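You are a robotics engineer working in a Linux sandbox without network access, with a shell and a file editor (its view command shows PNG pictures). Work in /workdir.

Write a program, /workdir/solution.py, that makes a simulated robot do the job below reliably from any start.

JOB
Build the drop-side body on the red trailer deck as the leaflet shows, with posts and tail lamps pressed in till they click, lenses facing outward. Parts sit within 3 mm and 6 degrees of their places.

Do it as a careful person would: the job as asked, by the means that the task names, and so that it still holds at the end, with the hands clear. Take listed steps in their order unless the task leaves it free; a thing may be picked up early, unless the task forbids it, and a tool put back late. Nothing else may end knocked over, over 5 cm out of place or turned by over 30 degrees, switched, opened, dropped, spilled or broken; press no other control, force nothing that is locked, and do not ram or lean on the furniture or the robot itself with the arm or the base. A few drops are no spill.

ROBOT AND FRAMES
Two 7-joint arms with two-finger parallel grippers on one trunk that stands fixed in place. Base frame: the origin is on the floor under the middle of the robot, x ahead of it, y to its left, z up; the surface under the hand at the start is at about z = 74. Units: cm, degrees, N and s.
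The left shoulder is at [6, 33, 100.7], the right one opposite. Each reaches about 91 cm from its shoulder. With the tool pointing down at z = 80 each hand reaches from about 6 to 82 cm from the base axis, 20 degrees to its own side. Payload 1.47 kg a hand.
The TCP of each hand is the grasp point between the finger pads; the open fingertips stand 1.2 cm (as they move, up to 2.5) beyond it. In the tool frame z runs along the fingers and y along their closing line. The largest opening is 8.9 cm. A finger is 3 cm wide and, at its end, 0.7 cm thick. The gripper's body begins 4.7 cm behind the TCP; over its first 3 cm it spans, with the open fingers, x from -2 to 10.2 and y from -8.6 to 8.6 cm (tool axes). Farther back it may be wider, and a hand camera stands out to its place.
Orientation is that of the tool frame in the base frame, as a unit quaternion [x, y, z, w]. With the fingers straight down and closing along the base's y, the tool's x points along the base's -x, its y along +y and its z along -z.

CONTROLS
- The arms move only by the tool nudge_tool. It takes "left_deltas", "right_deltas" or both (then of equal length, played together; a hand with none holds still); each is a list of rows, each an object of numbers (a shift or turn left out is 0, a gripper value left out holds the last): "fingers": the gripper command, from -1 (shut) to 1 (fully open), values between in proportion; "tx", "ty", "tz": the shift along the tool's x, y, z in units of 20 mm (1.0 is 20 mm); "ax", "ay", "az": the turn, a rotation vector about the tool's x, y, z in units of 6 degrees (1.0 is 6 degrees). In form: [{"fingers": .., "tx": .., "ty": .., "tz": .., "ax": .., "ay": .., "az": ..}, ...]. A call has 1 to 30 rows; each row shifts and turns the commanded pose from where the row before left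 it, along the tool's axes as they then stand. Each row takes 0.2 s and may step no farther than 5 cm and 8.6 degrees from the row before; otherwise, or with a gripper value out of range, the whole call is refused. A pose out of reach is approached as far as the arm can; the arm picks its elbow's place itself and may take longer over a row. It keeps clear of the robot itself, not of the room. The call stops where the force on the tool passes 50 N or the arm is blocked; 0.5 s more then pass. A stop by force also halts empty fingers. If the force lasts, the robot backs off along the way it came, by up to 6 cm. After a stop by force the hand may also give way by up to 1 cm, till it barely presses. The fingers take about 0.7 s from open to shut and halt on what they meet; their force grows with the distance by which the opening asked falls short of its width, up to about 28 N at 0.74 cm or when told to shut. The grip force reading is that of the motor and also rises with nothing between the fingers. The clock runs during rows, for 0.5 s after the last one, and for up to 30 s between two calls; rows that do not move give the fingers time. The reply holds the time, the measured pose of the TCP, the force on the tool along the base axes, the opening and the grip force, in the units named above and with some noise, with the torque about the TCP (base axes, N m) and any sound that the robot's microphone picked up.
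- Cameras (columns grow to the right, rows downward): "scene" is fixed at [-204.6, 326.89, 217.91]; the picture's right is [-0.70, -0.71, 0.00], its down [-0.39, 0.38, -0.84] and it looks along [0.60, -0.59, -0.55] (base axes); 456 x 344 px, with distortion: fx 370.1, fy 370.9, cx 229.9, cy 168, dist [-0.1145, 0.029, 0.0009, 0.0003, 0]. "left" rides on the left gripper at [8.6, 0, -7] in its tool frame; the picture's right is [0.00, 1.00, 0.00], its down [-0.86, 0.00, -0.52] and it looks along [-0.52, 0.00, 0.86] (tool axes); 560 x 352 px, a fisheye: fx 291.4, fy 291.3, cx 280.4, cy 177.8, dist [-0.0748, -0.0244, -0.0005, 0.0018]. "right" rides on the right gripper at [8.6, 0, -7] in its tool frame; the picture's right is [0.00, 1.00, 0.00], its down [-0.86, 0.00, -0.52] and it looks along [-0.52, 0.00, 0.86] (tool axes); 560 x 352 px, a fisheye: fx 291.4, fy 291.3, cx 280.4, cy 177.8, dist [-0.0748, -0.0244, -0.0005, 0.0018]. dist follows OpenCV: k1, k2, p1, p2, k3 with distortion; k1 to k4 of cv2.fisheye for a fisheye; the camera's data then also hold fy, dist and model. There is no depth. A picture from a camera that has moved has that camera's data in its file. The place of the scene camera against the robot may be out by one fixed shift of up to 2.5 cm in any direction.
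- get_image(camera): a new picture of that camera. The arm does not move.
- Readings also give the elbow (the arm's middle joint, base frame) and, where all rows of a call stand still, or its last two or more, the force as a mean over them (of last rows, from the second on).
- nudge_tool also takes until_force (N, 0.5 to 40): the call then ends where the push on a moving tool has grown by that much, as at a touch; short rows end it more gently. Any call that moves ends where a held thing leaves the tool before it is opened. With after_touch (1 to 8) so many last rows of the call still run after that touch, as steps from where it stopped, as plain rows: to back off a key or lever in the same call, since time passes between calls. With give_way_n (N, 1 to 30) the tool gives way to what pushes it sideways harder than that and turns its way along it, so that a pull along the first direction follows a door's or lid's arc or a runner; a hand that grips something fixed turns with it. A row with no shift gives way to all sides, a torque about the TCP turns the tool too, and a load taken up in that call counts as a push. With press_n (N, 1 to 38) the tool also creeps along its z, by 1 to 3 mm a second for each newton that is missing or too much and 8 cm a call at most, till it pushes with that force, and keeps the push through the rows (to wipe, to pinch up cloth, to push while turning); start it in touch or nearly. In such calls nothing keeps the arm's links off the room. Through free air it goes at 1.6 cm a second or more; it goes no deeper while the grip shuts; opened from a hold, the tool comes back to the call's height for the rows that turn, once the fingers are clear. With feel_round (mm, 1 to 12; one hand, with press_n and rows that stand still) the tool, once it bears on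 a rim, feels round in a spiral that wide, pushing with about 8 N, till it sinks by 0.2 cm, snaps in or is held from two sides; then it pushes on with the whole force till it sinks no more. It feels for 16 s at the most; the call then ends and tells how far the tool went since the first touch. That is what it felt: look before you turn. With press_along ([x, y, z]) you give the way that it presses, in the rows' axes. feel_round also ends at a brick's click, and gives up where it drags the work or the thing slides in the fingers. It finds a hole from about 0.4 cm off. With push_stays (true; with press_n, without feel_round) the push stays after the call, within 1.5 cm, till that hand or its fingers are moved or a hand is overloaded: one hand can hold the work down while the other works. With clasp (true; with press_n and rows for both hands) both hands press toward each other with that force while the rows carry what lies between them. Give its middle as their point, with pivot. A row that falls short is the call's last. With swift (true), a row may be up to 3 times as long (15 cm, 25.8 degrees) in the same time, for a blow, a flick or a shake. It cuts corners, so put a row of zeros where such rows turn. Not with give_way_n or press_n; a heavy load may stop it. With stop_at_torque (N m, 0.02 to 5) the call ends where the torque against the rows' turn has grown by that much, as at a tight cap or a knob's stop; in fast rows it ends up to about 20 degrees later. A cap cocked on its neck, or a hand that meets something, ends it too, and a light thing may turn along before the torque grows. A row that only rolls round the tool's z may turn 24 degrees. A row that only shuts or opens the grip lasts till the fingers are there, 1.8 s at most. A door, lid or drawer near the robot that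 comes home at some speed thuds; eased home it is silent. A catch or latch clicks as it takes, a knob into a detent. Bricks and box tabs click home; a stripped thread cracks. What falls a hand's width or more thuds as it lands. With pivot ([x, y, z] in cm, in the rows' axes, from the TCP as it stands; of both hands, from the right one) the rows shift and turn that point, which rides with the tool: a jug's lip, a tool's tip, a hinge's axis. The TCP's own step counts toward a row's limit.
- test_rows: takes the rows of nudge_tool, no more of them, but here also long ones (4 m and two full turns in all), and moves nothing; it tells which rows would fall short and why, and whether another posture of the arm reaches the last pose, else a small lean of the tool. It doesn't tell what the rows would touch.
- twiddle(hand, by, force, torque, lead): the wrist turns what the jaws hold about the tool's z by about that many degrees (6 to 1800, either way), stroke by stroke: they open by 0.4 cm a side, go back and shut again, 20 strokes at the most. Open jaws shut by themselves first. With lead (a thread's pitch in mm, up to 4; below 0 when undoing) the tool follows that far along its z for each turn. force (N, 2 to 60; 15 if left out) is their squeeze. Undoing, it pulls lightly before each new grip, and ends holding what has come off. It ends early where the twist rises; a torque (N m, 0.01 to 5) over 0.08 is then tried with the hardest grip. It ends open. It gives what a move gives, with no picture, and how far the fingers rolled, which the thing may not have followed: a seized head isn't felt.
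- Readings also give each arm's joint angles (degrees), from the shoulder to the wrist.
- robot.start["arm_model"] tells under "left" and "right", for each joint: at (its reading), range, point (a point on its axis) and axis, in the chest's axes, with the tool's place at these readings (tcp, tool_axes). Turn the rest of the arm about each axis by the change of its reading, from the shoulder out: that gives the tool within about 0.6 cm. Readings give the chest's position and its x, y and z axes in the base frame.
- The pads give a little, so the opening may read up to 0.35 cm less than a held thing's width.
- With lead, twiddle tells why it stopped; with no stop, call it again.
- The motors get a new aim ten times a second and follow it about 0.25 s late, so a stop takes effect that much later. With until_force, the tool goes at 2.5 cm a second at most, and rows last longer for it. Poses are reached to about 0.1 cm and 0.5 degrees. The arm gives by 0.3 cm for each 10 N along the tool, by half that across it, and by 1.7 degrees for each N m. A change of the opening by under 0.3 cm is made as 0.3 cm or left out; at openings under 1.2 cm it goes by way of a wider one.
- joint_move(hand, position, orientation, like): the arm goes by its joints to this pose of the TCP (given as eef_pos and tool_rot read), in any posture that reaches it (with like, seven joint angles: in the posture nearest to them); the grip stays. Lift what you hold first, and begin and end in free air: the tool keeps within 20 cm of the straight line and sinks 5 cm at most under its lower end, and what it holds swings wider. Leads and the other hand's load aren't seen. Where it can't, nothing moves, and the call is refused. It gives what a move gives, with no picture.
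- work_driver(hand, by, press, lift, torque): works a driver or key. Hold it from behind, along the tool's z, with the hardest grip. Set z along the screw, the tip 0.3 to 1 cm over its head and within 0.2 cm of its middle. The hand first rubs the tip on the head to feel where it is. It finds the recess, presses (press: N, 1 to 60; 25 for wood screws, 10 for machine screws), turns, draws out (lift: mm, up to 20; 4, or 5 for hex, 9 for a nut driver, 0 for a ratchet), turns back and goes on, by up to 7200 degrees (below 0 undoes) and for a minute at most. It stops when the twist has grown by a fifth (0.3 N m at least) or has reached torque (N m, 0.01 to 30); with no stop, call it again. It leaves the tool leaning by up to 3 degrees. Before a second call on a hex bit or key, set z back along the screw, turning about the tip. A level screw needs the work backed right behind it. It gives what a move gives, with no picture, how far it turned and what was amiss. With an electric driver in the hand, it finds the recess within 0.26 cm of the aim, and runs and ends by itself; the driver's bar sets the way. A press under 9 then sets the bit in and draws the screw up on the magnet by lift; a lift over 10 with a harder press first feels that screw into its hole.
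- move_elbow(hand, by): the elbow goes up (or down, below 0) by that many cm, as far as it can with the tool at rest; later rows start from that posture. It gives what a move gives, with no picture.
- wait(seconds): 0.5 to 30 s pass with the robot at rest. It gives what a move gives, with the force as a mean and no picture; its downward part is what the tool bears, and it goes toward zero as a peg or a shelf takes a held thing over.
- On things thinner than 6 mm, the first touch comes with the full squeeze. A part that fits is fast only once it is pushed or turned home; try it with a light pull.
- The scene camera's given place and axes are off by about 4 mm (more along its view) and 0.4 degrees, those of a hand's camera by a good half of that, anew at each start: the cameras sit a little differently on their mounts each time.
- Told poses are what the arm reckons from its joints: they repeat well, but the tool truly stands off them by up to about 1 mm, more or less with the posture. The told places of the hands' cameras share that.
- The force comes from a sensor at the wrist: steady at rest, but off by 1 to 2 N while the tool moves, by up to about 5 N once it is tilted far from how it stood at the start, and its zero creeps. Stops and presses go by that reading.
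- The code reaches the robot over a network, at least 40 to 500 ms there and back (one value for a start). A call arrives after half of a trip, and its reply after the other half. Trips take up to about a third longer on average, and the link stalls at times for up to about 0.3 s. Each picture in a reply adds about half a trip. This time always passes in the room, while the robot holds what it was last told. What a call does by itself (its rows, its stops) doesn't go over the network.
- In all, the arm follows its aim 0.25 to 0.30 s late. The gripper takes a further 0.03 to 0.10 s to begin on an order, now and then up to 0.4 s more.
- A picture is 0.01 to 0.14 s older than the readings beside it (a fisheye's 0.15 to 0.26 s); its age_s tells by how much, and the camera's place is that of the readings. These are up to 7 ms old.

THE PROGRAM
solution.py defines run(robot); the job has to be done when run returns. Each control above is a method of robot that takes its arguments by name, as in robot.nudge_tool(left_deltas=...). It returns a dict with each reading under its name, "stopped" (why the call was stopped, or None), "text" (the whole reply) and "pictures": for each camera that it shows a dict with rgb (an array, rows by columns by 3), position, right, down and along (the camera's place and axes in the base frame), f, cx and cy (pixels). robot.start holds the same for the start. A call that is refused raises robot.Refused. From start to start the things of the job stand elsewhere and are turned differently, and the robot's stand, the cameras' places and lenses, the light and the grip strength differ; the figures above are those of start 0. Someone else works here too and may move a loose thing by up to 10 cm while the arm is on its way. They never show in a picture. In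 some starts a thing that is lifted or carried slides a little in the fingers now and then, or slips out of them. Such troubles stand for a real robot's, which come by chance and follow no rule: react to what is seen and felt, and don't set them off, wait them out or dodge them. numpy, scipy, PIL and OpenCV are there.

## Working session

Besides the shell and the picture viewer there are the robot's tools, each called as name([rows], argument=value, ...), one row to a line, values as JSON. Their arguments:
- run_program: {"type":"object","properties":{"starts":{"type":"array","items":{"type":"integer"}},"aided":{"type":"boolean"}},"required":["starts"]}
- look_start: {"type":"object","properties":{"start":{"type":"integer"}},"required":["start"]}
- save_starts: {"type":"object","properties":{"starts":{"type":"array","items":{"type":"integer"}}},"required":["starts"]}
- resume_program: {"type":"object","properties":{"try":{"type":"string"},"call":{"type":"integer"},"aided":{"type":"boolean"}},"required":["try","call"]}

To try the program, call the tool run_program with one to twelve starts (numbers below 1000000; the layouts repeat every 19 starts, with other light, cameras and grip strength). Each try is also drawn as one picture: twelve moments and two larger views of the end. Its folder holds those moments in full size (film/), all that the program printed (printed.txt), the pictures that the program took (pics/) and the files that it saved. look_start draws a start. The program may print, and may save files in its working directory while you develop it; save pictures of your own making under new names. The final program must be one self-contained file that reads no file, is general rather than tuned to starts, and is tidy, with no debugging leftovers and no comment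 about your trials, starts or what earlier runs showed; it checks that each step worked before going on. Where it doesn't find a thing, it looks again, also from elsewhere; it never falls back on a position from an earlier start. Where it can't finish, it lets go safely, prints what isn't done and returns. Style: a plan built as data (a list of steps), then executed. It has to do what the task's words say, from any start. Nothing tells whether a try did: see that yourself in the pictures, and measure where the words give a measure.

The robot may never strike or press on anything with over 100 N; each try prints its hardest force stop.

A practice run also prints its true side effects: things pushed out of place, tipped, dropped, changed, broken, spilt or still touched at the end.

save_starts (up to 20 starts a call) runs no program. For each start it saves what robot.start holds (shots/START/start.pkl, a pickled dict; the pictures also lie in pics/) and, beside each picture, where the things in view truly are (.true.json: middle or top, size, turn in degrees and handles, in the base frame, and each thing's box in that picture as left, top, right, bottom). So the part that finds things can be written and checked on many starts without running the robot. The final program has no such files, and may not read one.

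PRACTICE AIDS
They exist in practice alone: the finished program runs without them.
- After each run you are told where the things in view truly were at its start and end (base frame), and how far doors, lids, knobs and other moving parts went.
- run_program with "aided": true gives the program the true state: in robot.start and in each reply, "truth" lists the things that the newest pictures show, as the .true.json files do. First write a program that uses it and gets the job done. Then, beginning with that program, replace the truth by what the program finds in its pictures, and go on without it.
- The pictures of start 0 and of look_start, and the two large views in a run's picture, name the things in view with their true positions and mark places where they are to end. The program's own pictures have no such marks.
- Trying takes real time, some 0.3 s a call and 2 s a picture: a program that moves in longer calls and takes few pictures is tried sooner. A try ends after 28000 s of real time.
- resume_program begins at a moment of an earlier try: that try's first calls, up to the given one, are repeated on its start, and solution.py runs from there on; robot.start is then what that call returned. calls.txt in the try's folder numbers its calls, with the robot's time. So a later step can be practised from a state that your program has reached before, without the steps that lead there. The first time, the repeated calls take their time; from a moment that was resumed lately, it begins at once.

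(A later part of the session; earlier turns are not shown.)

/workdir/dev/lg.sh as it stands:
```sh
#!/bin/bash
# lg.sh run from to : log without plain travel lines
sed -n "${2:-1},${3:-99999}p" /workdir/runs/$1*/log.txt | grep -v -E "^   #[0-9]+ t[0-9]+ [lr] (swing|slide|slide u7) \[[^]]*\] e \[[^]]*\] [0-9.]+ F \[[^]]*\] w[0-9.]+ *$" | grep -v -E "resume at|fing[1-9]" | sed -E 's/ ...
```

run_program(starts=[71,72,73,74,75,76,77,78])

```text
start 71: the program ran to its end; ended at 990 s after 465 calls; force stops 0; side effects: none; picture: runs/037_start71/film.png
truly, at the start (base frame, cm): trailer deck middle [62.0, 0.7, 76.3], turned -90.0 degrees; side panel middle [63.8, 33.9, 77.1], turned -99.0 degrees; side panel middle [67.1, 33.4, 77.1], turned -99.0 degrees; side panel middle [70.4, 32.9, 77.1], turned -99.0 degrees; side panel middle [73.6, 32.4, 77.1], turned -99.0 degrees; striped tailgate middle [76.9, 31.9, 77.1], turned -99.0 degrees; headboard middle [80.2, 31.4, 78.2], turned -99.0 degrees; roof bow middle [49.7, -32.4, 79.0], turned -91.0 degrees; roof bow middle [53.7, -32.5, 79.0], turned -91.0 degrees; roof bow middle [57.7, -32.6, 79.0], turned -91.0 degrees; ridge pole middle [77.9, -4.4, 77.4], turned -86.0 degrees; model toolbox middle [40.1, 21.7, 75.5], turned 58.0 degrees; model fire extinguisher middle [71.0, 45.6, 76.1], turned 64.0 degrees; body post middle [71.7, -27.0, 78.5], turned -115.0 degrees; body post middle [76.0, -29.1, 78.5], turned -115.0 degrees; body post middle [69.6, -31.3, 78.5], turned -115.0 degrees
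truly, at the end (base frame, cm): trailer deck middle [61.6, 0.5, 76.3], turned -92.0 degrees; side panel middle [53.9, 8.3, 80.9], turned -92.0 degrees; side panel middle [53.2, -7.8, 80.9], turned 88.0 degrees; side panel middle [69.8, 7.7, 80.9], turned 88.0 degrees; side panel middle [69.2, -8.4, 80.9], turned 88.0 degrees; striped tailgate middle [61.0, -16.0, 80.9], turned 178.0 degrees; headboard middle [62.1, 16.0, 82.0], turned -2.0 degrees; roof bow middle [61.5, -0.1, 87.8], turned -2.0 degrees; roof bow middle [61.0, -16.0, 87.8], turned 178.0 degrees; roof bow middle [62.1, 16.0, 87.8], turned -2.0 degrees; ridge pole middle [61.5, -0.1, 91.2], turned -92.0 degrees; model toolbox middle [59.7, 20.0, 79.3], turned 88.0 degrees; model fire extinguisher middle [66.7, 19.7, 79.9], turned -88.0 degrees; body post middle [69.0, -16.3, 81.1], turned 88.0 degrees; body post middle [70.1, 15.7, 81.1], turned -92.0 degrees; body post middle [53.0, -15.7, 81.1], turned 88.0 degrees
Trying again: the fingers missed the toolbox
Trying again: the toolbox was not where it had been
Trying again: the deck lies otherwise than it seemed

start 72: the program ran to its end; ended at 907 s after 436 calls; force stops 0; side effects: none; picture: runs/037_start72/film.png
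truly, at the start (base frame, cm): trailer deck middle [48.5, -2.6, 76.3], turned 26.0 degrees; side panel middle [62.4, 29.7, 77.1], turned -107.0 degrees; side panel middle [65.6, 28.8, 77.1], turned -107.0 degrees; side panel middle [68.7, 27.9, 77.1], turned -107.0 degrees; side panel middle [71.9, 26.9, 77.1], turned -107.0 degrees; striped tailgate middle [75.0, 26.0, 77.1], turned -107.0 degrees; headboard middle [78.2, 25.0, 78.2], turned -107.0 degrees; roof bow middle [50.5, -38.7, 79.0], turned -57.0 degrees; roof bow middle [53.9, -36.6, 79.0], turned -57.0 degrees; roof bow middle [57.2, -34.4, 79.0], turned -57.0 degrees; ridge pole middle [75.8, -12.9, 77.4], turned -90.0 degrees; model toolbox middle [44.1, 26.8, 75.5], turned -85.0 degrees; model fire extinguisher middle [49.0, 22.9, 76.1], turned 91.0 degrees; body post middle [73.1, -37.8, 78.5], turned -92.0 degrees; body post middle [77.9, -37.9, 78.5], turned -92.0 degrees; body post middle [72.9, -42.6, 78.5], turned -92.0 degrees
truly, at the end (base frame, cm): trailer deck middle [48.5, -2.6, 76.3], turned 26.0 degrees; side panel middle [45.2, -13.1, 80.9], turned 26.0 degrees; side panel middle [38.3, 1.3, 80.9], turned 26.0 degrees; side panel middle [59.6, -6.1, 80.9], turned 26.0 degrees; side panel middle [52.6, 8.3, 80.9], turned 26.0 degrees; striped tailgate middle [63.4, 4.6, 80.9], turned 116.0 degrees; headboard middle [34.5, -9.4, 82.0], turned 116.0 degrees; roof bow middle [34.6, -9.3, 87.8], turned 116.0 degrees; roof bow middle [49.0, -2.3, 87.8], turned -64.0 degrees; roof bow middle [63.4, 4.7, 87.8], turned -64.0 degrees; ridge pole middle [49.0, -2.3, 91.2], turned -154.0 degrees; model toolbox middle [32.0, -13.3, 79.3], turned -154.0 degrees; model fire extinguisher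 middle [29.0, -7.0, 79.9], turned -124.0 degrees; body post middle [52.5, -9.5, 81.1], turned -64.0 degrees; body post middle [59.9, 11.8, 81.1], turned -64.0 degrees; body post middle [31.1, -2.1, 81.1], turned 116.0 degrees
Trying again: the tail lamp had to be pulled into the open

start 73: the program ran to its end; ended at 966 s after 465 calls; force stops 0; side effects: none; picture: runs/037_start73/film.png
truly, at the start (base frame, cm): trailer deck middle [47.7, -7.0, 76.3], turned 43.0 degrees; side panel middle [61.3, 28.0, 77.1], turned -93.0 degrees; side panel middle [64.6, 27.9, 77.1], turned -93.0 degrees; side panel middle [67.9, 27.7, 77.1], turned -93.0 degrees; side panel middle [71.2, 27.5, 77.1], turned -93.0 degrees; striped tailgate middle [74.5, 27.3, 77.1], turned -93.0 degrees; headboard middle [77.7, 27.2, 78.2], turned -93.0 degrees; roof bow middle [46.1, -41.0, 79.0], turned -106.0 degrees; roof bow middle [50.0, -42.0, 79.0], turned -106.0 degrees; roof bow middle [53.8, -43.1, 79.0], turned -106.0 degrees; ridge pole middle [75.9, -11.7, 77.4], turned -93.0 degrees; model toolbox middle [52.2, 43.8, 75.5], turned 90.0 degrees; model fire extinguisher middle [74.1, 41.4, 76.1], turned -172.0 degrees; body post middle [66.7, -37.4, 78.5], turned -88.0 degrees; body post middle [71.5, -37.2, 78.5], turned -88.0 degrees; body post middle [66.9, -42.2, 78.5], turned -88.0 degrees
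truly, at the end (base frame, cm): trailer deck middle [47.7, -7.0, 76.3], turned 43.0 degrees; side panel middle [47.6, -18.0, 80.9], turned 43.0 degrees; side panel middle [36.8, -6.2, 80.9], turned -138.0 degrees; side panel middle [59.4, -7.2, 80.9], turned -137.0 degrees; side panel middle [48.6, 4.6, 80.9], turned -137.0 degrees; headboard middle [36.3, -17.5, 82.0], turned -47.0 degrees; roof bow middle [36.3, -17.4, 87.8], turned -47.0 degrees; roof bow middle [48.0, -6.6, 87.8], turned 133.0 degrees; roof bow middle [59.9, 4.2, 87.8], turned 133.0 degrees; ridge pole middle [48.1, -6.5, 91.2], turned -137.0 degrees; model toolbox middle [35.1, -22.0, 79.3], turned 43.0 degrees; model fire extinguisher middle [30.2, -16.9, 79.9], turned 169.0 degrees; body post middle [41.7, -23.4, 81.1], turned -48.0 degrees; body post middle [53.5, -12.6, 81.1], turned -48.0 degrees; body post middle [42.7, -0.8, 81.1], turned 133.0 degrees; body post middle [30.9, -11.6, 81.1], turned 133.0 degrees
Trying again: the fingers missed the toolbox
Trying again: the toolbox was not where it had been

start 74: the program ran to its end; ended at 1084 s after 474 calls; force stops 1, the hardest at 50 N; side effects: none; picture: runs/037_start74/film.png
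truly, at the start (base frame, cm): trailer deck middle [45.5, -23.6, 76.3], turned 177.0 degrees; side panel middle [63.3, 19.4, 77.1], turned -83.0 degrees; side panel middle [66.6, 19.8, 77.1], turned -83.0 degrees; side panel middle [69.9, 20.2, 77.1], turned -83.0 degrees; side panel middle [73.2, 20.6, 77.1], turned -83.0 degrees; striped tailgate middle [76.4, 21.0, 77.1], turned -83.0 degrees; headboard middle [79.7, 21.4, 78.2], turned -83.0 degrees; roof bow middle [52.7, -49.9, 79.0], turned -74.0 degrees; roof bow middle [56.5, -48.8, 79.0], turned -74.0 degrees; roof bow middle [60.3, -47.7, 79.0], turned -74.0 degrees; ridge pole middle [71.7, -16.8, 77.4], turned -94.0 degrees; model toolbox middle [38.3, -9.6, 75.5], turned 89.0 degrees; model fire extinguisher middle [40.1, 8.8, 76.1], turned -86.0 degrees; body post middle [71.7, -41.6, 78.5], turned -75.0 degrees; body post middle [76.3, -40.3, 78.5], turned -75.0 degrees; body post middle [72.9, -46.2, 78.5], turned -75.0 degrees
truly, at the end (base frame, cm): trailer deck middle [45.5, -23.6, 76.3], turned 177.0 degrees; side panel middle [37.5, -15.2, 80.9], turned 177.0 degrees; side panel middle [53.5, -16.0, 80.9], turned 177.0 degrees; side panel middle [52.6, -32.0, 80.9], turned -3.0 degrees; side panel middle [36.6, -31.1, 80.9], turned -3.0 degrees; striped tailgate middle [29.1, -22.8, 80.9], turned -93.0 degrees; headboard middle [61.0, -24.5, 82.0], turned -93.0 degrees; roof bow middle [61.0, -24.4, 87.8], turned 87.0 degrees; roof bow middle [45.0, -23.5, 87.8], turned 87.0 degrees; roof bow middle [29.0, -22.7, 87.8], turned -93.0 degrees; ridge pole middle [45.2, -23.5, 91.2], turned 177.0 degrees; model toolbox middle [65.1, -22.2, 79.3], turned 177.0 degrees; model fire extinguisher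 middle [64.8, -29.1, 79.9], turned 91.0 degrees; body post middle [61.4, -16.5, 81.1], turned -3.0 degrees; body post middle [45.5, -15.6, 81.1], turned -93.0 degrees; body post middle [60.6, -32.5, 81.1], turned -3.0 degrees
Trying again: the fingers missed the tail lamp
Trying again: the tail lamp was not where it had been

start 75: the program ran to its end; ended at 1114 s after 479 calls; force stops 0; side effects: none; picture: runs/037_start75/film.png
truly, at the start (base frame, cm): trailer deck middle [54.0, -14.5, 76.3], turned -15.0 degrees; side panel middle [66.8, 26.0, 77.1], turned -87.0 degrees; side panel middle [70.0, 26.2, 77.1], turned -87.0 degrees; side panel middle [73.3, 26.4, 77.1], turned -87.0 degrees; side panel middle [76.6, 26.6, 77.1], turned -87.0 degrees; striped tailgate middle [79.9, 26.8, 77.1], turned -87.0 degrees; headboard middle [83.2, 27.0, 78.2], turned -87.0 degrees; roof bow middle [52.4, -40.4, 79.0], turned -97.0 degrees; roof bow middle [56.4, -40.9, 79.0], turned -97.0 degrees; roof bow middle [60.3, -41.4, 79.0], turned -97.0 degrees; ridge pole middle [81.6, -12.4, 77.4], turned -88.0 degrees; model toolbox middle [39.6, 31.8, 75.5], turned 179.0 degrees; model fire extinguisher middle [55.7, 36.9, 76.1], turned -148.0 degrees; body post middle [71.5, -49.1, 78.5], turned -101.0 degrees; body post middle [76.2, -50.0, 78.5], turned -101.0 degrees; tail lamp middle [48.3, 43.2, 74.6], turned 88.0 degrees
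truly, at the end (base frame, cm): trailer deck middle [54.0, -14.5, 76.3], turned -15.0 degrees; side panel middle [44.7, -20.4, 80.9], turned -15.0 degrees; side panel middle [48.8, -4.9, 80.9], turned -14.0 degrees; side panel middle [64.3, -9.0, 80.9], turned -15.0 degrees; side panel middle [60.2, -24.5, 80.9], turned -15.0 degrees; striped tailgate middle [69.9, -18.7, 80.9], turned -105.0 degrees; headboard middle [39.0, -10.6, 82.0], turned -104.0 degrees; roof bow middle [39.0, -10.5, 87.8], turned -105.0 degrees; roof bow middle [54.4, -14.7, 87.8], turned -105.0 degrees; roof bow middle [69.9, -18.8, 87.8], turned -105.0 degrees; ridge pole middle [54.3, -14.7, 91.2], turned -15.0 degrees; model toolbox middle [34.5, -12.0, 79.3], turned 165.0 degrees; model fire extinguisher middle [36.3, -5.2, 79.9], turned 168.0 degrees; body post middle [56.5, -6.9, 81.1], turned -105.0 degrees; body post middle [37.0, -18.3, 81.1], turned 166.0 degrees; body post middle [52.4, -22.4, 81.1], turned -105.0 degrees
Trying again: the pole rest was not where it had been

start 76: the program ran to its end; ended at 960 s after 427 calls; force stops 0; side effects: none; picture: runs/037_start76/film.png
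truly, at the start (base frame, cm): trailer deck middle [62.3, -5.4, 76.3], turned -91.0 degrees; side panel middle [65.9, 35.2, 77.1], turned -117.0 degrees; side panel middle [68.8, 33.7, 77.1], turned -117.0 degrees; side panel middle [71.8, 32.2, 77.1], turned -117.0 degrees; side panel middle [74.7, 30.7, 77.1], turned -117.0 degrees; striped tailgate middle [77.6, 29.1, 77.1], turned -117.0 degrees; headboard middle [80.5, 27.6, 78.2], turned -117.0 degrees; roof bow middle [43.6, -37.4, 79.0], turned -127.0 degrees; roof bow middle [46.9, -39.7, 79.0], turned -127.0 degrees; roof bow middle [50.1, -42.1, 79.0], turned -127.0 degrees; ridge pole middle [75.6, -11.0, 77.4], turned -88.0 degrees; model toolbox middle [48.6, 38.8, 75.5], turned -99.0 degrees; model fire extinguisher middle [35.7, 36.0, 76.1], turned -87.0 degrees; body post middle [69.2, -39.7, 78.5], turned -98.0 degrees; body post middle [68.5, -44.4, 78.5], turned -98.0 degrees; body post middle [73.3, -45.1, 78.5], turned -98.0 degrees
truly, at the end (base frame, cm): trailer deck middle [62.3, -5.4, 76.3], turned -91.0 degrees; side panel middle [54.4, 2.2, 80.9], turned -91.0 degrees; side panel middle [54.2, -13.7, 80.9], turned -91.0 degrees; side panel middle [70.4, 2.0, 80.9], turned 89.0 degrees; side panel middle [70.2, -13.9, 80.9], turned 89.0 degrees; striped tailgate middle [62.1, -21.9, 80.9], turned 179.0 degrees; headboard middle [62.5, 10.1, 82.0], turned 179.0 degrees; roof bow middle [62.4, -5.8, 87.8], turned -1.0 degrees; roof bow middle [62.2, -21.9, 87.8], turned 180.0 degrees; roof bow middle [62.4, 10.2, 87.8], turned 180.0 degrees; ridge pole middle [62.3, -5.9, 91.2], turned -90.0 degrees; model toolbox middle [60.1, 14.1, 79.3], turned -91.0 degrees; model fire extinguisher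 middle [67.1, 14.0, 79.9], turned 122.0 degrees; body post middle [54.1, -21.8, 81.1], turned 90.0 degrees; body post middle [70.5, 10.1, 81.1], turned -1.0 degrees; body post middle [54.3, -5.8, 81.1], turned 179.0 degrees

start 77: the program ran to its end; ended at 861 s after 413 calls; force stops 0; side effects: none; picture: runs/037_start77/film.png
truly, at the start (base frame, cm): trailer deck middle [59.1, -11.0, 76.3], turned -90.0 degrees; side panel middle [61.2, 22.8, 77.1], turned -90.0 degrees; side panel middle [64.5, 22.8, 77.1], turned -90.0 degrees; side panel middle [67.8, 22.8, 77.1], turned -90.0 degrees; side panel middle [71.1, 22.8, 77.1], turned -90.0 degrees; striped tailgate middle [74.4, 22.8, 77.1], turned -90.0 degrees; headboard middle [77.7, 22.8, 78.2], turned -90.0 degrees; roof bow middle [45.7, -48.7, 79.0], turned -83.0 degrees; roof bow middle [49.7, -48.2, 79.0], turned -83.0 degrees; roof bow middle [53.7, -47.8, 79.0], turned -83.0 degrees; ridge pole middle [76.1, -16.1, 77.4], turned -99.0 degrees; model toolbox middle [34.5, 5.1, 75.5], turned 94.0 degrees; model fire extinguisher middle [74.3, 6.8, 76.1], turned 143.0 degrees; body post middle [68.8, -43.4, 78.5], turned -106.0 degrees; body post middle [73.4, -44.7, 78.5], turned -106.0 degrees; body post middle [67.5, -48.0, 78.5], turned -106.0 degrees
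truly, at the end (base frame, cm): trailer deck middle [59.1, -11.0, 76.3], turned -90.0 degrees; side panel middle [51.1, -3.6, 80.9], turned 90.0 degrees; side panel middle [51.1, -19.5, 80.9], turned 90.0 degrees; side panel middle [67.1, -3.4, 80.9], turned 90.0 degrees; side panel middle [67.2, -19.5, 80.9], turned -90.0 degrees; striped tailgate middle [59.3, -27.5, 80.9], turned 0.0 degrees; headboard middle [59.0, 4.5, 82.0], turned 0.0 degrees; roof bow middle [59.1, 4.5, 87.8], turned 0.0 degrees; roof bow middle [59.1, -11.5, 87.8], turned -180.0 degrees; roof bow middle [59.2, -27.5, 87.8], turned -180.0 degrees; ridge pole middle [59.2, -11.3, 91.2], turned 90.0 degrees; model toolbox middle [56.5, 8.5, 79.3], turned 90.0 degrees; model fire extinguisher middle [63.6, 8.5, 79.9], turned -126.0 degrees; body post middle [67.1, -11.5, 81.1], turned -90.0 degrees; body post middle [67.1, 4.5, 81.1], turned -180.0 degrees; body post middle [51.1, -11.6, 81.1], turned -90.0 degrees

start 78: the program ran to its end; ended at 923 s after 415 calls; force stops 0; side effects: none; picture: runs/037_start78/film.png
truly, at the start (base frame, cm): trailer deck middle [48.4, -2.0, 76.3], turned 153.0 degrees; side panel middle [64.3, 37.7, 77.1], turned -95.0 degrees; side panel middle [67.5, 37.5, 77.1], turned -95.0 degrees; side panel middle [70.8, 37.2, 77.1], turned -95.0 degrees; side panel middle [74.1, 36.9, 77.1], turned -95.0 degrees; striped tailgate middle [77.4, 36.7, 77.1], turned -95.0 degrees; headboard middle [80.7, 36.4, 78.2], turned -95.0 degrees; roof bow middle [39.6, -34.2, 79.0], turned -94.0 degrees; roof bow middle [43.6, -34.4, 79.0], turned -94.0 degrees; roof bow middle [47.6, -34.7, 79.0], turned -94.0 degrees; ridge pole middle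 [77.3, -2.0, 77.4], turned -93.0 degrees; model toolbox middle [46.5, 33.9, 75.5], turned 178.0 degrees; model fire extinguisher middle [62.7, 20.1, 76.1], turned 91.0 degrees; body post middle [73.5, -33.5, 78.5], turned -117.0 degrees; body post middle [77.8, -35.7, 78.5], turned -117.0 degrees; body post middle [71.3, -37.8, 78.5], turned -117.0 degrees
truly, at the end (base frame, cm): trailer deck middle [48.4, -2.0, 76.3], turned 152.0 degrees; side panel middle [58.7, 1.7, 80.9], turned 152.0 degrees; side panel middle [51.4, -12.6, 80.9], turned -28.0 degrees; side panel middle [44.5, 9.1, 80.9], turned -27.0 degrees; side panel middle [37.2, -5.2, 80.9], turned -27.0 degrees; striped tailgate middle [33.8, 5.6, 80.9], turned 62.0 degrees; headboard middle [62.1, -9.2, 82.0], turned 62.0 degrees; roof bow middle [62.2, -9.1, 87.8], turned -118.0 degrees; roof bow middle [47.9, -1.8, 87.8], turned -117.0 degrees; roof bow middle [33.7, 5.7, 87.8], turned -118.0 degrees; ridge pole middle [48.0, -1.9, 91.2], turned 153.0 degrees; model toolbox middle [66.9, -8.8, 79.3], turned 153.0 degrees; model fire extinguisher middle [63.6, -15.1, 79.9], turned 3.0 degrees; body post middle [44.2, -8.8, 81.1], turned -118.0 degrees; body post middle [30.0, -1.4, 81.1], turned 62.0 degrees; body post middle [58.4, -16.2, 81.1], turned -117.0 degrees
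```

```bash
cd /workdir && grep -n -i -E "50 N|force on the tool passed|blocked|backed" runs/037_start74/log.txt | cut -c1-300; n=$(grep -n -i -E "50 N|passed|blocked" runs/037_start74/log.txt | head -1 | cut -d: -f1); sed -n "$((n-16)),$((n+16))p" runs/037_start74/log.txt | cut -c1-260; echo; n=$(grep -n "deck lies" runs/037_start71/log.txt | head -1 | cut -d: -f1); sed -n "$((n-40)),$((n+3))p" runs/037_start71/log.txt | cut -c1-200
```

```text
264:   #183 t420 r slide u26 [61.95 -16.53 82.49] e [0.42 0.08 2.23] 0.8 F [-0.  0.  1.] w1.60 stopped in row 23 (right): the force on the tool passed its limit at 50 N (the readings are from after the stop); cp is now the measured one snap
  fit post block [0.04 -0.07 0.01 -0.00 0.00 -0.44] 0.58 298
  fit post [0.06 0.02 -0.01 -0.05 -0.05 -0.62] 0.63 52
   #173 t395 r slide u7 [71.81 -41.64 81.33] e [0.01 -0.06 0.07] 0.3 F [ 0.  0. -0.] w3.15  
   #174 t397 r fing0.0 [71.79 -41.64 81.31] e [-0.01 -0.06 0.05] 0.3 F [-0.  0. -0.] w1.60  
   #175 t398 r slide u9 [71.79 -41.64 84.28] e [-0.01 -0.06 0.02] 0.3 F [-0.  0. -0.] w1.60  
SEAT post right lean 0 at [61.47 -16.50 78.50] real 350
   #176 t400 r slide [71.74 -41.62 93.38] e [-0.06 -0.04 -0.02] 0.3 F [-0. -0. -1.] w1.60  
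   #177 t402 r swing [61.50 -16.54 93.45] e [-0.02 -0.03 0.05] 0.2 F [-1. -0. -0.] w1.60  
   #178 t405 r slide u7 [61.49 -16.57 86.88] e [-0.03 -0.06 -0.02] 0.2 F [-0.  0. -0.] w1.60  
   #179 look r 039
  fit deck [0.06 0.11 0.04 -0.03 0.01 0.00] 0.81 589
  fit load [-0.03 -0.00 0.30 0.00 0.42 -0.00] 0.00 0
   #180 t408 r slide [61.59 -16.42 86.73] e [-0.02 -0.02 -0.00] 0.3 F [-0. -0. -0.] w1.60  
   #181 t410 r slide u5 [61.59 -16.50 85.25] e [-0.02 -0.10 1.72] 0.3 F [-0. -0. -0.] w1.60 stopped in row 8 (right): UF 
   #182 t414 r slide p8 [61.53 -16.61 84.26] e [-0.08 -0.21 -0.99] 0.6 F [-1. -0.  2.] w1.60 stopped in row 4 (right): it sank and bears again, or is held from two sides; cp is now the measured one 
  inserted True [-0.08 -0.21 0.13]
   #183 t420 r slide u26 [61.95 -16.53 82.49] e [0.42 0.08 2.23] 0.8 F [-0.  0.  1.] w1.60 stopped in row 23 (right): the force on the tool passed its limit at 50 N (the readings are from after the stop); cp is now the measured one snap
   #184 t421 r fing3.2 [61.94 -16.54 82.48] e [-0.01 -0.01 -0.01] 0.0 F [-0.  0.  0.] w3.23  
   #185 t423 r slide [59.90 -16.54 90.45] e [-0.04 0.02 -0.04] 0.0 F [-0.  0. -0.] w3.23  
== resume at 185
TAKE post right lean 0 at [73.04 -46.17 76.02] real 372
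   #186 t426 r swing [70.99 -46.10 90.29] e [-0.05 0.07 0.00] 0.2 F [-0.  0.  0.] w3.23  
   #187 t428 r slide u7 [71.04 -46.20 89.32] e [-0.00 -0.03 0.05] 0.2 F [-0.  0. -0.] w3.23  
   #188 look r 040
  fit post block [0.04 -0.07 0.02 -0.01 -0.00 0.14] 0.64 346
  fit post [0.06 0.01 -0.01 -0.08 -0.08 -0.70] 0.68 53
   #189 t432 r slide u7 [73.02 -46.18 81.30] e [-0.04 0.01 0.02] 0.3 F [-0. -0. -0.] w3.19  
   #190 t433 r fing0.0 [73.01 -46.18 81.32] e [-0.05 0.01 0.04] 0.2 F [-0. -0. -0.] w1.60  
   #191 t435 r slide u9 [73.04 -46.24 84.32] e [-0.02 -0.05 0.04] 0.1 F [ 0.  0. -0.] w1.60  
SEAT post right lean 0 at [60.62 -32.37 78.53] real 380
   #192 t437 r slide [72.98 -46.27 94.15] e [-0.08 -0.08 0.02] 0.2 F [-0.  0. -0.] w1.60  
   #193 t439 r swing [60.57 -32.34 94.14] e [-0.03 0.03 0.01] 0.2 F [-0.  0. -0.] w1.60  
   #194 t443 r slide u7 [60.59 -32.36 86.97] e [-0.01 0.01 0.04] 0.3 F [ 0.  0. -0.] w1.60  

TAKE post right lean 0 at [71.79 -27.22 76.03] real 363
   #200 t425 r swing [69.91 -27.23 90.32] e [0.12 -0.01 -0.02] 0.2 F [-0.  0.  0.] w3.20  
   #201 t426 r slide u7 [69.83 -27.24 89.28] e [0.04 -0.02 0.00] 0.1 F [-0.  0.  0.] w3.20  
   #202 look r 043
  fit post block [-0.01 0.06 0.02 -0.00 0.01 0.10] 0.70 287
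  fit post [0.08 -0.01 -0.01 -0.21 -0.06 -0.84] 0.77 60
   #203 t430 r slide u7 [71.84 -27.09 81.24] e [0.02 -0.00 -0.06] 0.3 F [-0. -0.  0.] w3.20  
   #204 t431 r fing0.0 [71.86 -27.09 81.26] e [0.04 -0.00 -0.04] 0.3 F [-0.  0.  0.] w1.60  
   #205 t433 r slide u9 [71.88 -27.04 84.31] e [0.06 0.05 0.01] 0.3 F [-0.  0. -0.] w1.60  
SEAT post right lean 0 at [69.99 -15.83 78.61] real 370
   #206 t435 r slide [71.85 -27.08 94.13] e [0.03 0.01 0.02] 0.3 F [0. 0. 0.] w1.60  
   #207 t440 r swing [69.99 -15.86 94.06] e [0.01 -0.00 -0.05] 0.1 F [-0.  0.  0.] w1.60  
   #208 t443 r slide u7 [70.04 -15.92 86.95] e [0.06 -0.06 0.03] 0.1 F [ 0.  0. -0.] w1.60  
   #209 look r 044
  fit deck [-0.01 0.04 -0.04 -0.01 -0.04 0.16] 0.92 475
  fit load [-0.01 0.00 0.00 0.00 0.17 0.00] 0.00 0
   #210 t444 r slide [69.96 -15.82 86.38] e [0.01 -0.01 -0.01] 0.2 F [0. 0. 0.] w1.60  
   #211 t446 r slide u5 [69.94 -15.81 84.89] e [-0.01 -0.00 1.70] 0.2 F [-0.  0.  0.] w1.60 stopped in row 7 (right): UF 
   #212 t454 r slide p8 [69.71 -15.92 83.97] e [-0.24 -0.11 -0.92] 2.2 F [1. 1. 1.] w1.60 stopped in row 4 (right): it sank and bears again, or is held from two sides; cp is now the measured one 
  inserted True [-0.24 -0.11 0.18]
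   #213 t460 r slide u26 [69.85 -15.74 81.61] e [0.14 0.18 1.64] 0.3 F [-5. -1. 22.] w1.63  snap
   #214 t462 r fing3.2 [69.86 -15.74 81.61] e [0.01 0.00 0.00] 0.6 F [-0.  0.  0.] w3.25  
   #215 t464 r slide [67.38 -15.97 87.92] e [-0.28 -0.12 -1.69] 0.4 F [0. 0. 0.] w3.25  
== resume at 215
TAKE post right lean 0 at [71.98 -37.66 76.05] real 399
   #216 t466 r slide [67.40 -15.93 90.45] e [0.02 0.04 0.03] 0.0 F [0. 0. 0.] w3.25  
   #217 t470 r swing [70.04 -37.64 90.30] e [0.06 0.02 -0.02] 0.1 F [-0. -0.  0.] w3.25  
   #218 t471 r slide u7 [70.03 -37.66 89.25] e [0.05 0.00 -0.05] 0.2 F [-0.  0.  0.] w3.25  
   #219 look r 045
  fit post block [0.06 -0.16 0.01 -0.00 -0.00 -0.04] 0.78 203
  fit post [0.07 -0.02 -0.01 -0.10 -0.11 -0.39] 0.78 51
   #220 t475 r slide u7 [72.11 -37.74 81.34] e [0.03 0.03 0.03] 0.3 F [-0.  0.  0.] w3.25  
   #221 t476 r fing0.0 [72.11 -37.73 81.33] e [0.03 0.04 0.02] 0.3 F [-0.  0.  0.] w1.60  
   #222 t478 r slide u9 [72.09 -37.76 84.29] e [0.01 0.01 -0.02] 0.3 F [ 0. -0.  0.] w1.60  
SEAT post right lean 0 at [54.08 16.26 78.56] real 407
   #223 t480 r slide [72.05 -37.82 94.14] e [-0.03 -0.05 -0.01] 0.2 F [0. 0. 0.] w1.60  
   #224 t484 r swing [54.12 16.20 94.14] e [0.06 -0.01 -0.01] 0.2 F [-0.  0. -0.] w1.60  
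   #225 t487 r slide u7 [54.13 16.19 86.89] e [0.07 -0.02 -0.05] 0.1 F [ 0.  0. -0.] w1.60  
   #226 look r 046
  fit deck [0.04 0.11 -0.01 -0.01 -0.00 -1.60] 0.79 578
  TROUBLE the deck lies otherwise than it seemed
== resume at 226
SEAT post right lean 0 at [54.11 16.37 78.55] real 416
   #227 t489 r slide [54.07 16.24 94.12] e [0.01 0.03 -0.02] 0.1 F [0. 0. 0.] w1.60  
```

View /workdir/runs/037_start73/film.png

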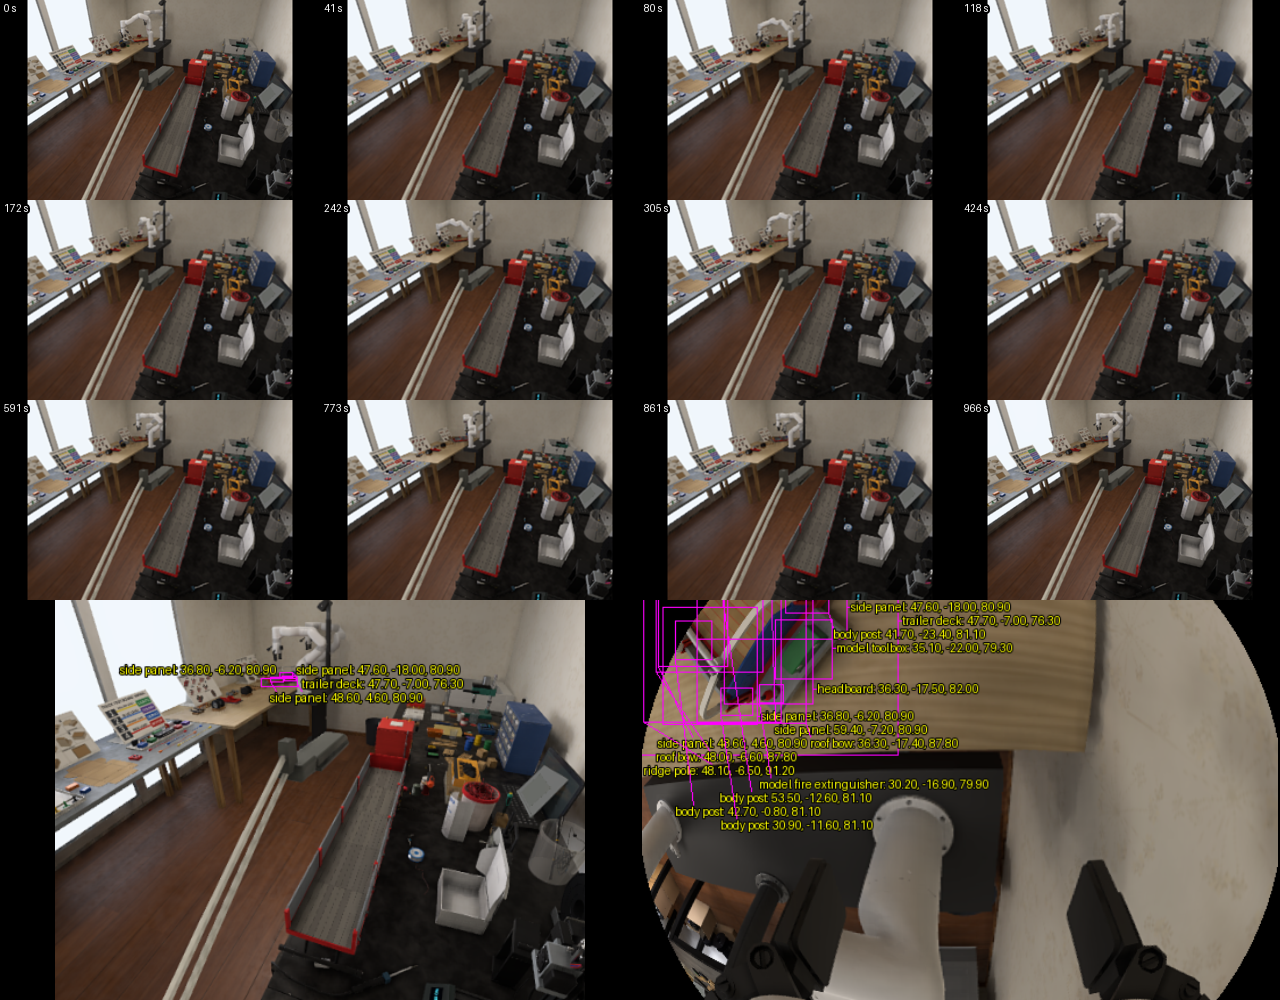

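```bash
cd /workdir; ls; ls runs | tail -12; wc -l src/* solution.py; dev/lg.sh 037_start73 | tail -40
```

```text
__pycache__
build.sh
dev
mont.py
pics
runs
shots
solution.py
src
start0
v
035_start3
035_start66
036_start12
036_start17
037_start71
037_start72
037_start73
037_start74
037_start75
037_start76
037_start77
037_start78
   300 src/10_geometry.py
   144 src/20_shapes.py
   216 src/25_kinds.py
   269 src/30_vision.py
   326 src/35_search.py
    50 src/37_calibration.py
   182 src/40_arms.py
    86 src/50_bench.py
   306 src/60_routes.py
    76 src/62_travel.py
   350 src/65_scout.py
   309 src/70_builder.py
  2776 solution.py
  5390 total
 fit deck [-0.00 -0.02 -0.02 -0.00 0.01 -0.17] 0.63 942
 fit side panel [-0.00 -0.03 0.01 0.09 0.00 -0.03] 0.98 72
 inspect side panel 0.98 72 [-0.00 -0.03 0.01 0.09 0.00 -0.03]
 fit side panel [-0.00 -0.02 -0.01 0.44 0.05 -0.03] 0.87 35
 inspect side panel 0.87 35 [-0.00 0.00 -0.01 0.44 0.05 -0.03]
 fit side panel [0.00 -0.05 0.01 0.08 0.01 0.07] 1.00 29
 inspect side panel 1.00 29 [-0.00 -0.04 0.01 0.08 0.01 0.07]
 fit side panel [-0.03 -0.01 -0.02 0.51 -0.13 0.10] 0.79 43
 inspect side panel 0.79 43 [-0.02 0.01 -0.02 0.51 -0.13 0.10]
 fit tailgate [0.00 0.02 -0.01 -0.05 -0.02 -0.02] 0.80 11
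 inspect tailgate 0.80 11 [0.00 0.02 -0.01 -0.05 -0.02 -0.02]
 fit headboard [0.02 0.09 0.00 0.97 0.14 -0.13] 0.72 64
 inspect headboard 0.72 64 [0.01 0.15 0.00 0.97 0.14 -0.13]
 #455 look l 087
 fit deck [0.07 -0.08 -0.00 0.02 -0.01 0.07] 0.74 612
 fit roof bow [0.09 0.03 0.03 -0.25 -0.10 0.07] 0.96 19
 inspect roof bow 0.96 19 [0.10 0.02 0.03 -0.25 -0.10 0.07]
 fit roof bow [0.15 0.05 -0.01 -0.52 -0.46 0.18] 0.66 106
 inspect roof bow 0.66 106 [0.18 0.02 -0.01 -0.52 -0.46 0.18]
 fit roof bow [0.13 -0.05 -0.01 0.31 -0.16 -0.20] 0.80 69
 inspect roof bow 0.80 69 [0.14 -0.02 -0.01 0.31 -0.16 -0.20]
 fit ridge pole [0.00 -0.14 -0.03 0.00 -0.03 0.17] 0.46 122
 inspect ridge pole 0.46 122 [0.00 -0.14 -0.03 0.00 -0.03 0.17]
 fit ridge pole [-0.04 -0.02 -0.02 0.00 -0.44 -0.32] 0.71 108
 inspect ridge pole 0.71 108 [-0.04 -0.02 -0.02 0.00 -0.44 -0.32]
 fit toolbox [-0.02 0.00 0.01 -0.05 0.01 -0.19] 0.54 17
 inspect toolbox 0.54 17 [-0.02 0.00 0.01 -0.05 0.01 -0.19]
 fit fire extinguisher [0.00 -0.00 -0.00 -0.00 -0.00 0.00] 0.00 3
 inspect fire extinguisher 0.00 3 [0.00 -0.00 -0.00 -0.00 -0.00 0.00]
 fit fire extinguisher [-0.00 -0.00 -0.00 -0.00 0.00 0.00] 0.00 0
 inspect fire extinguisher 0.00 0 [-0.00 -0.00 0.00 -0.00 0.00 0.00]
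 #460 look r 088
 fit deck [-0.09 0.09 0.02 -0.00 0.02 0.01] 0.81 561
 fit fire extinguisher [-0.00 0.02 -0.00 -0.03 -0.00 0.00] 0.67 4
 inspect fire extinguisher 0.67 4 [-0.00 0.02 -0.00 -0.03 -0.00 0.00]
 #464 look r 089
 fit deck [0.01 -0.08 0.02 0.00 -0.00 -0.14] 0.80 831
 fit fire extinguisher [-0.04 0.02 -0.00 -0.04 -0.07 0.00] 1.00 6
 inspect fire extinguisher 1.00 6 [-0.04 0.02 -0.00 -0.04 -0.07 0.00]
END real 819 cpu 74 mem 365
```

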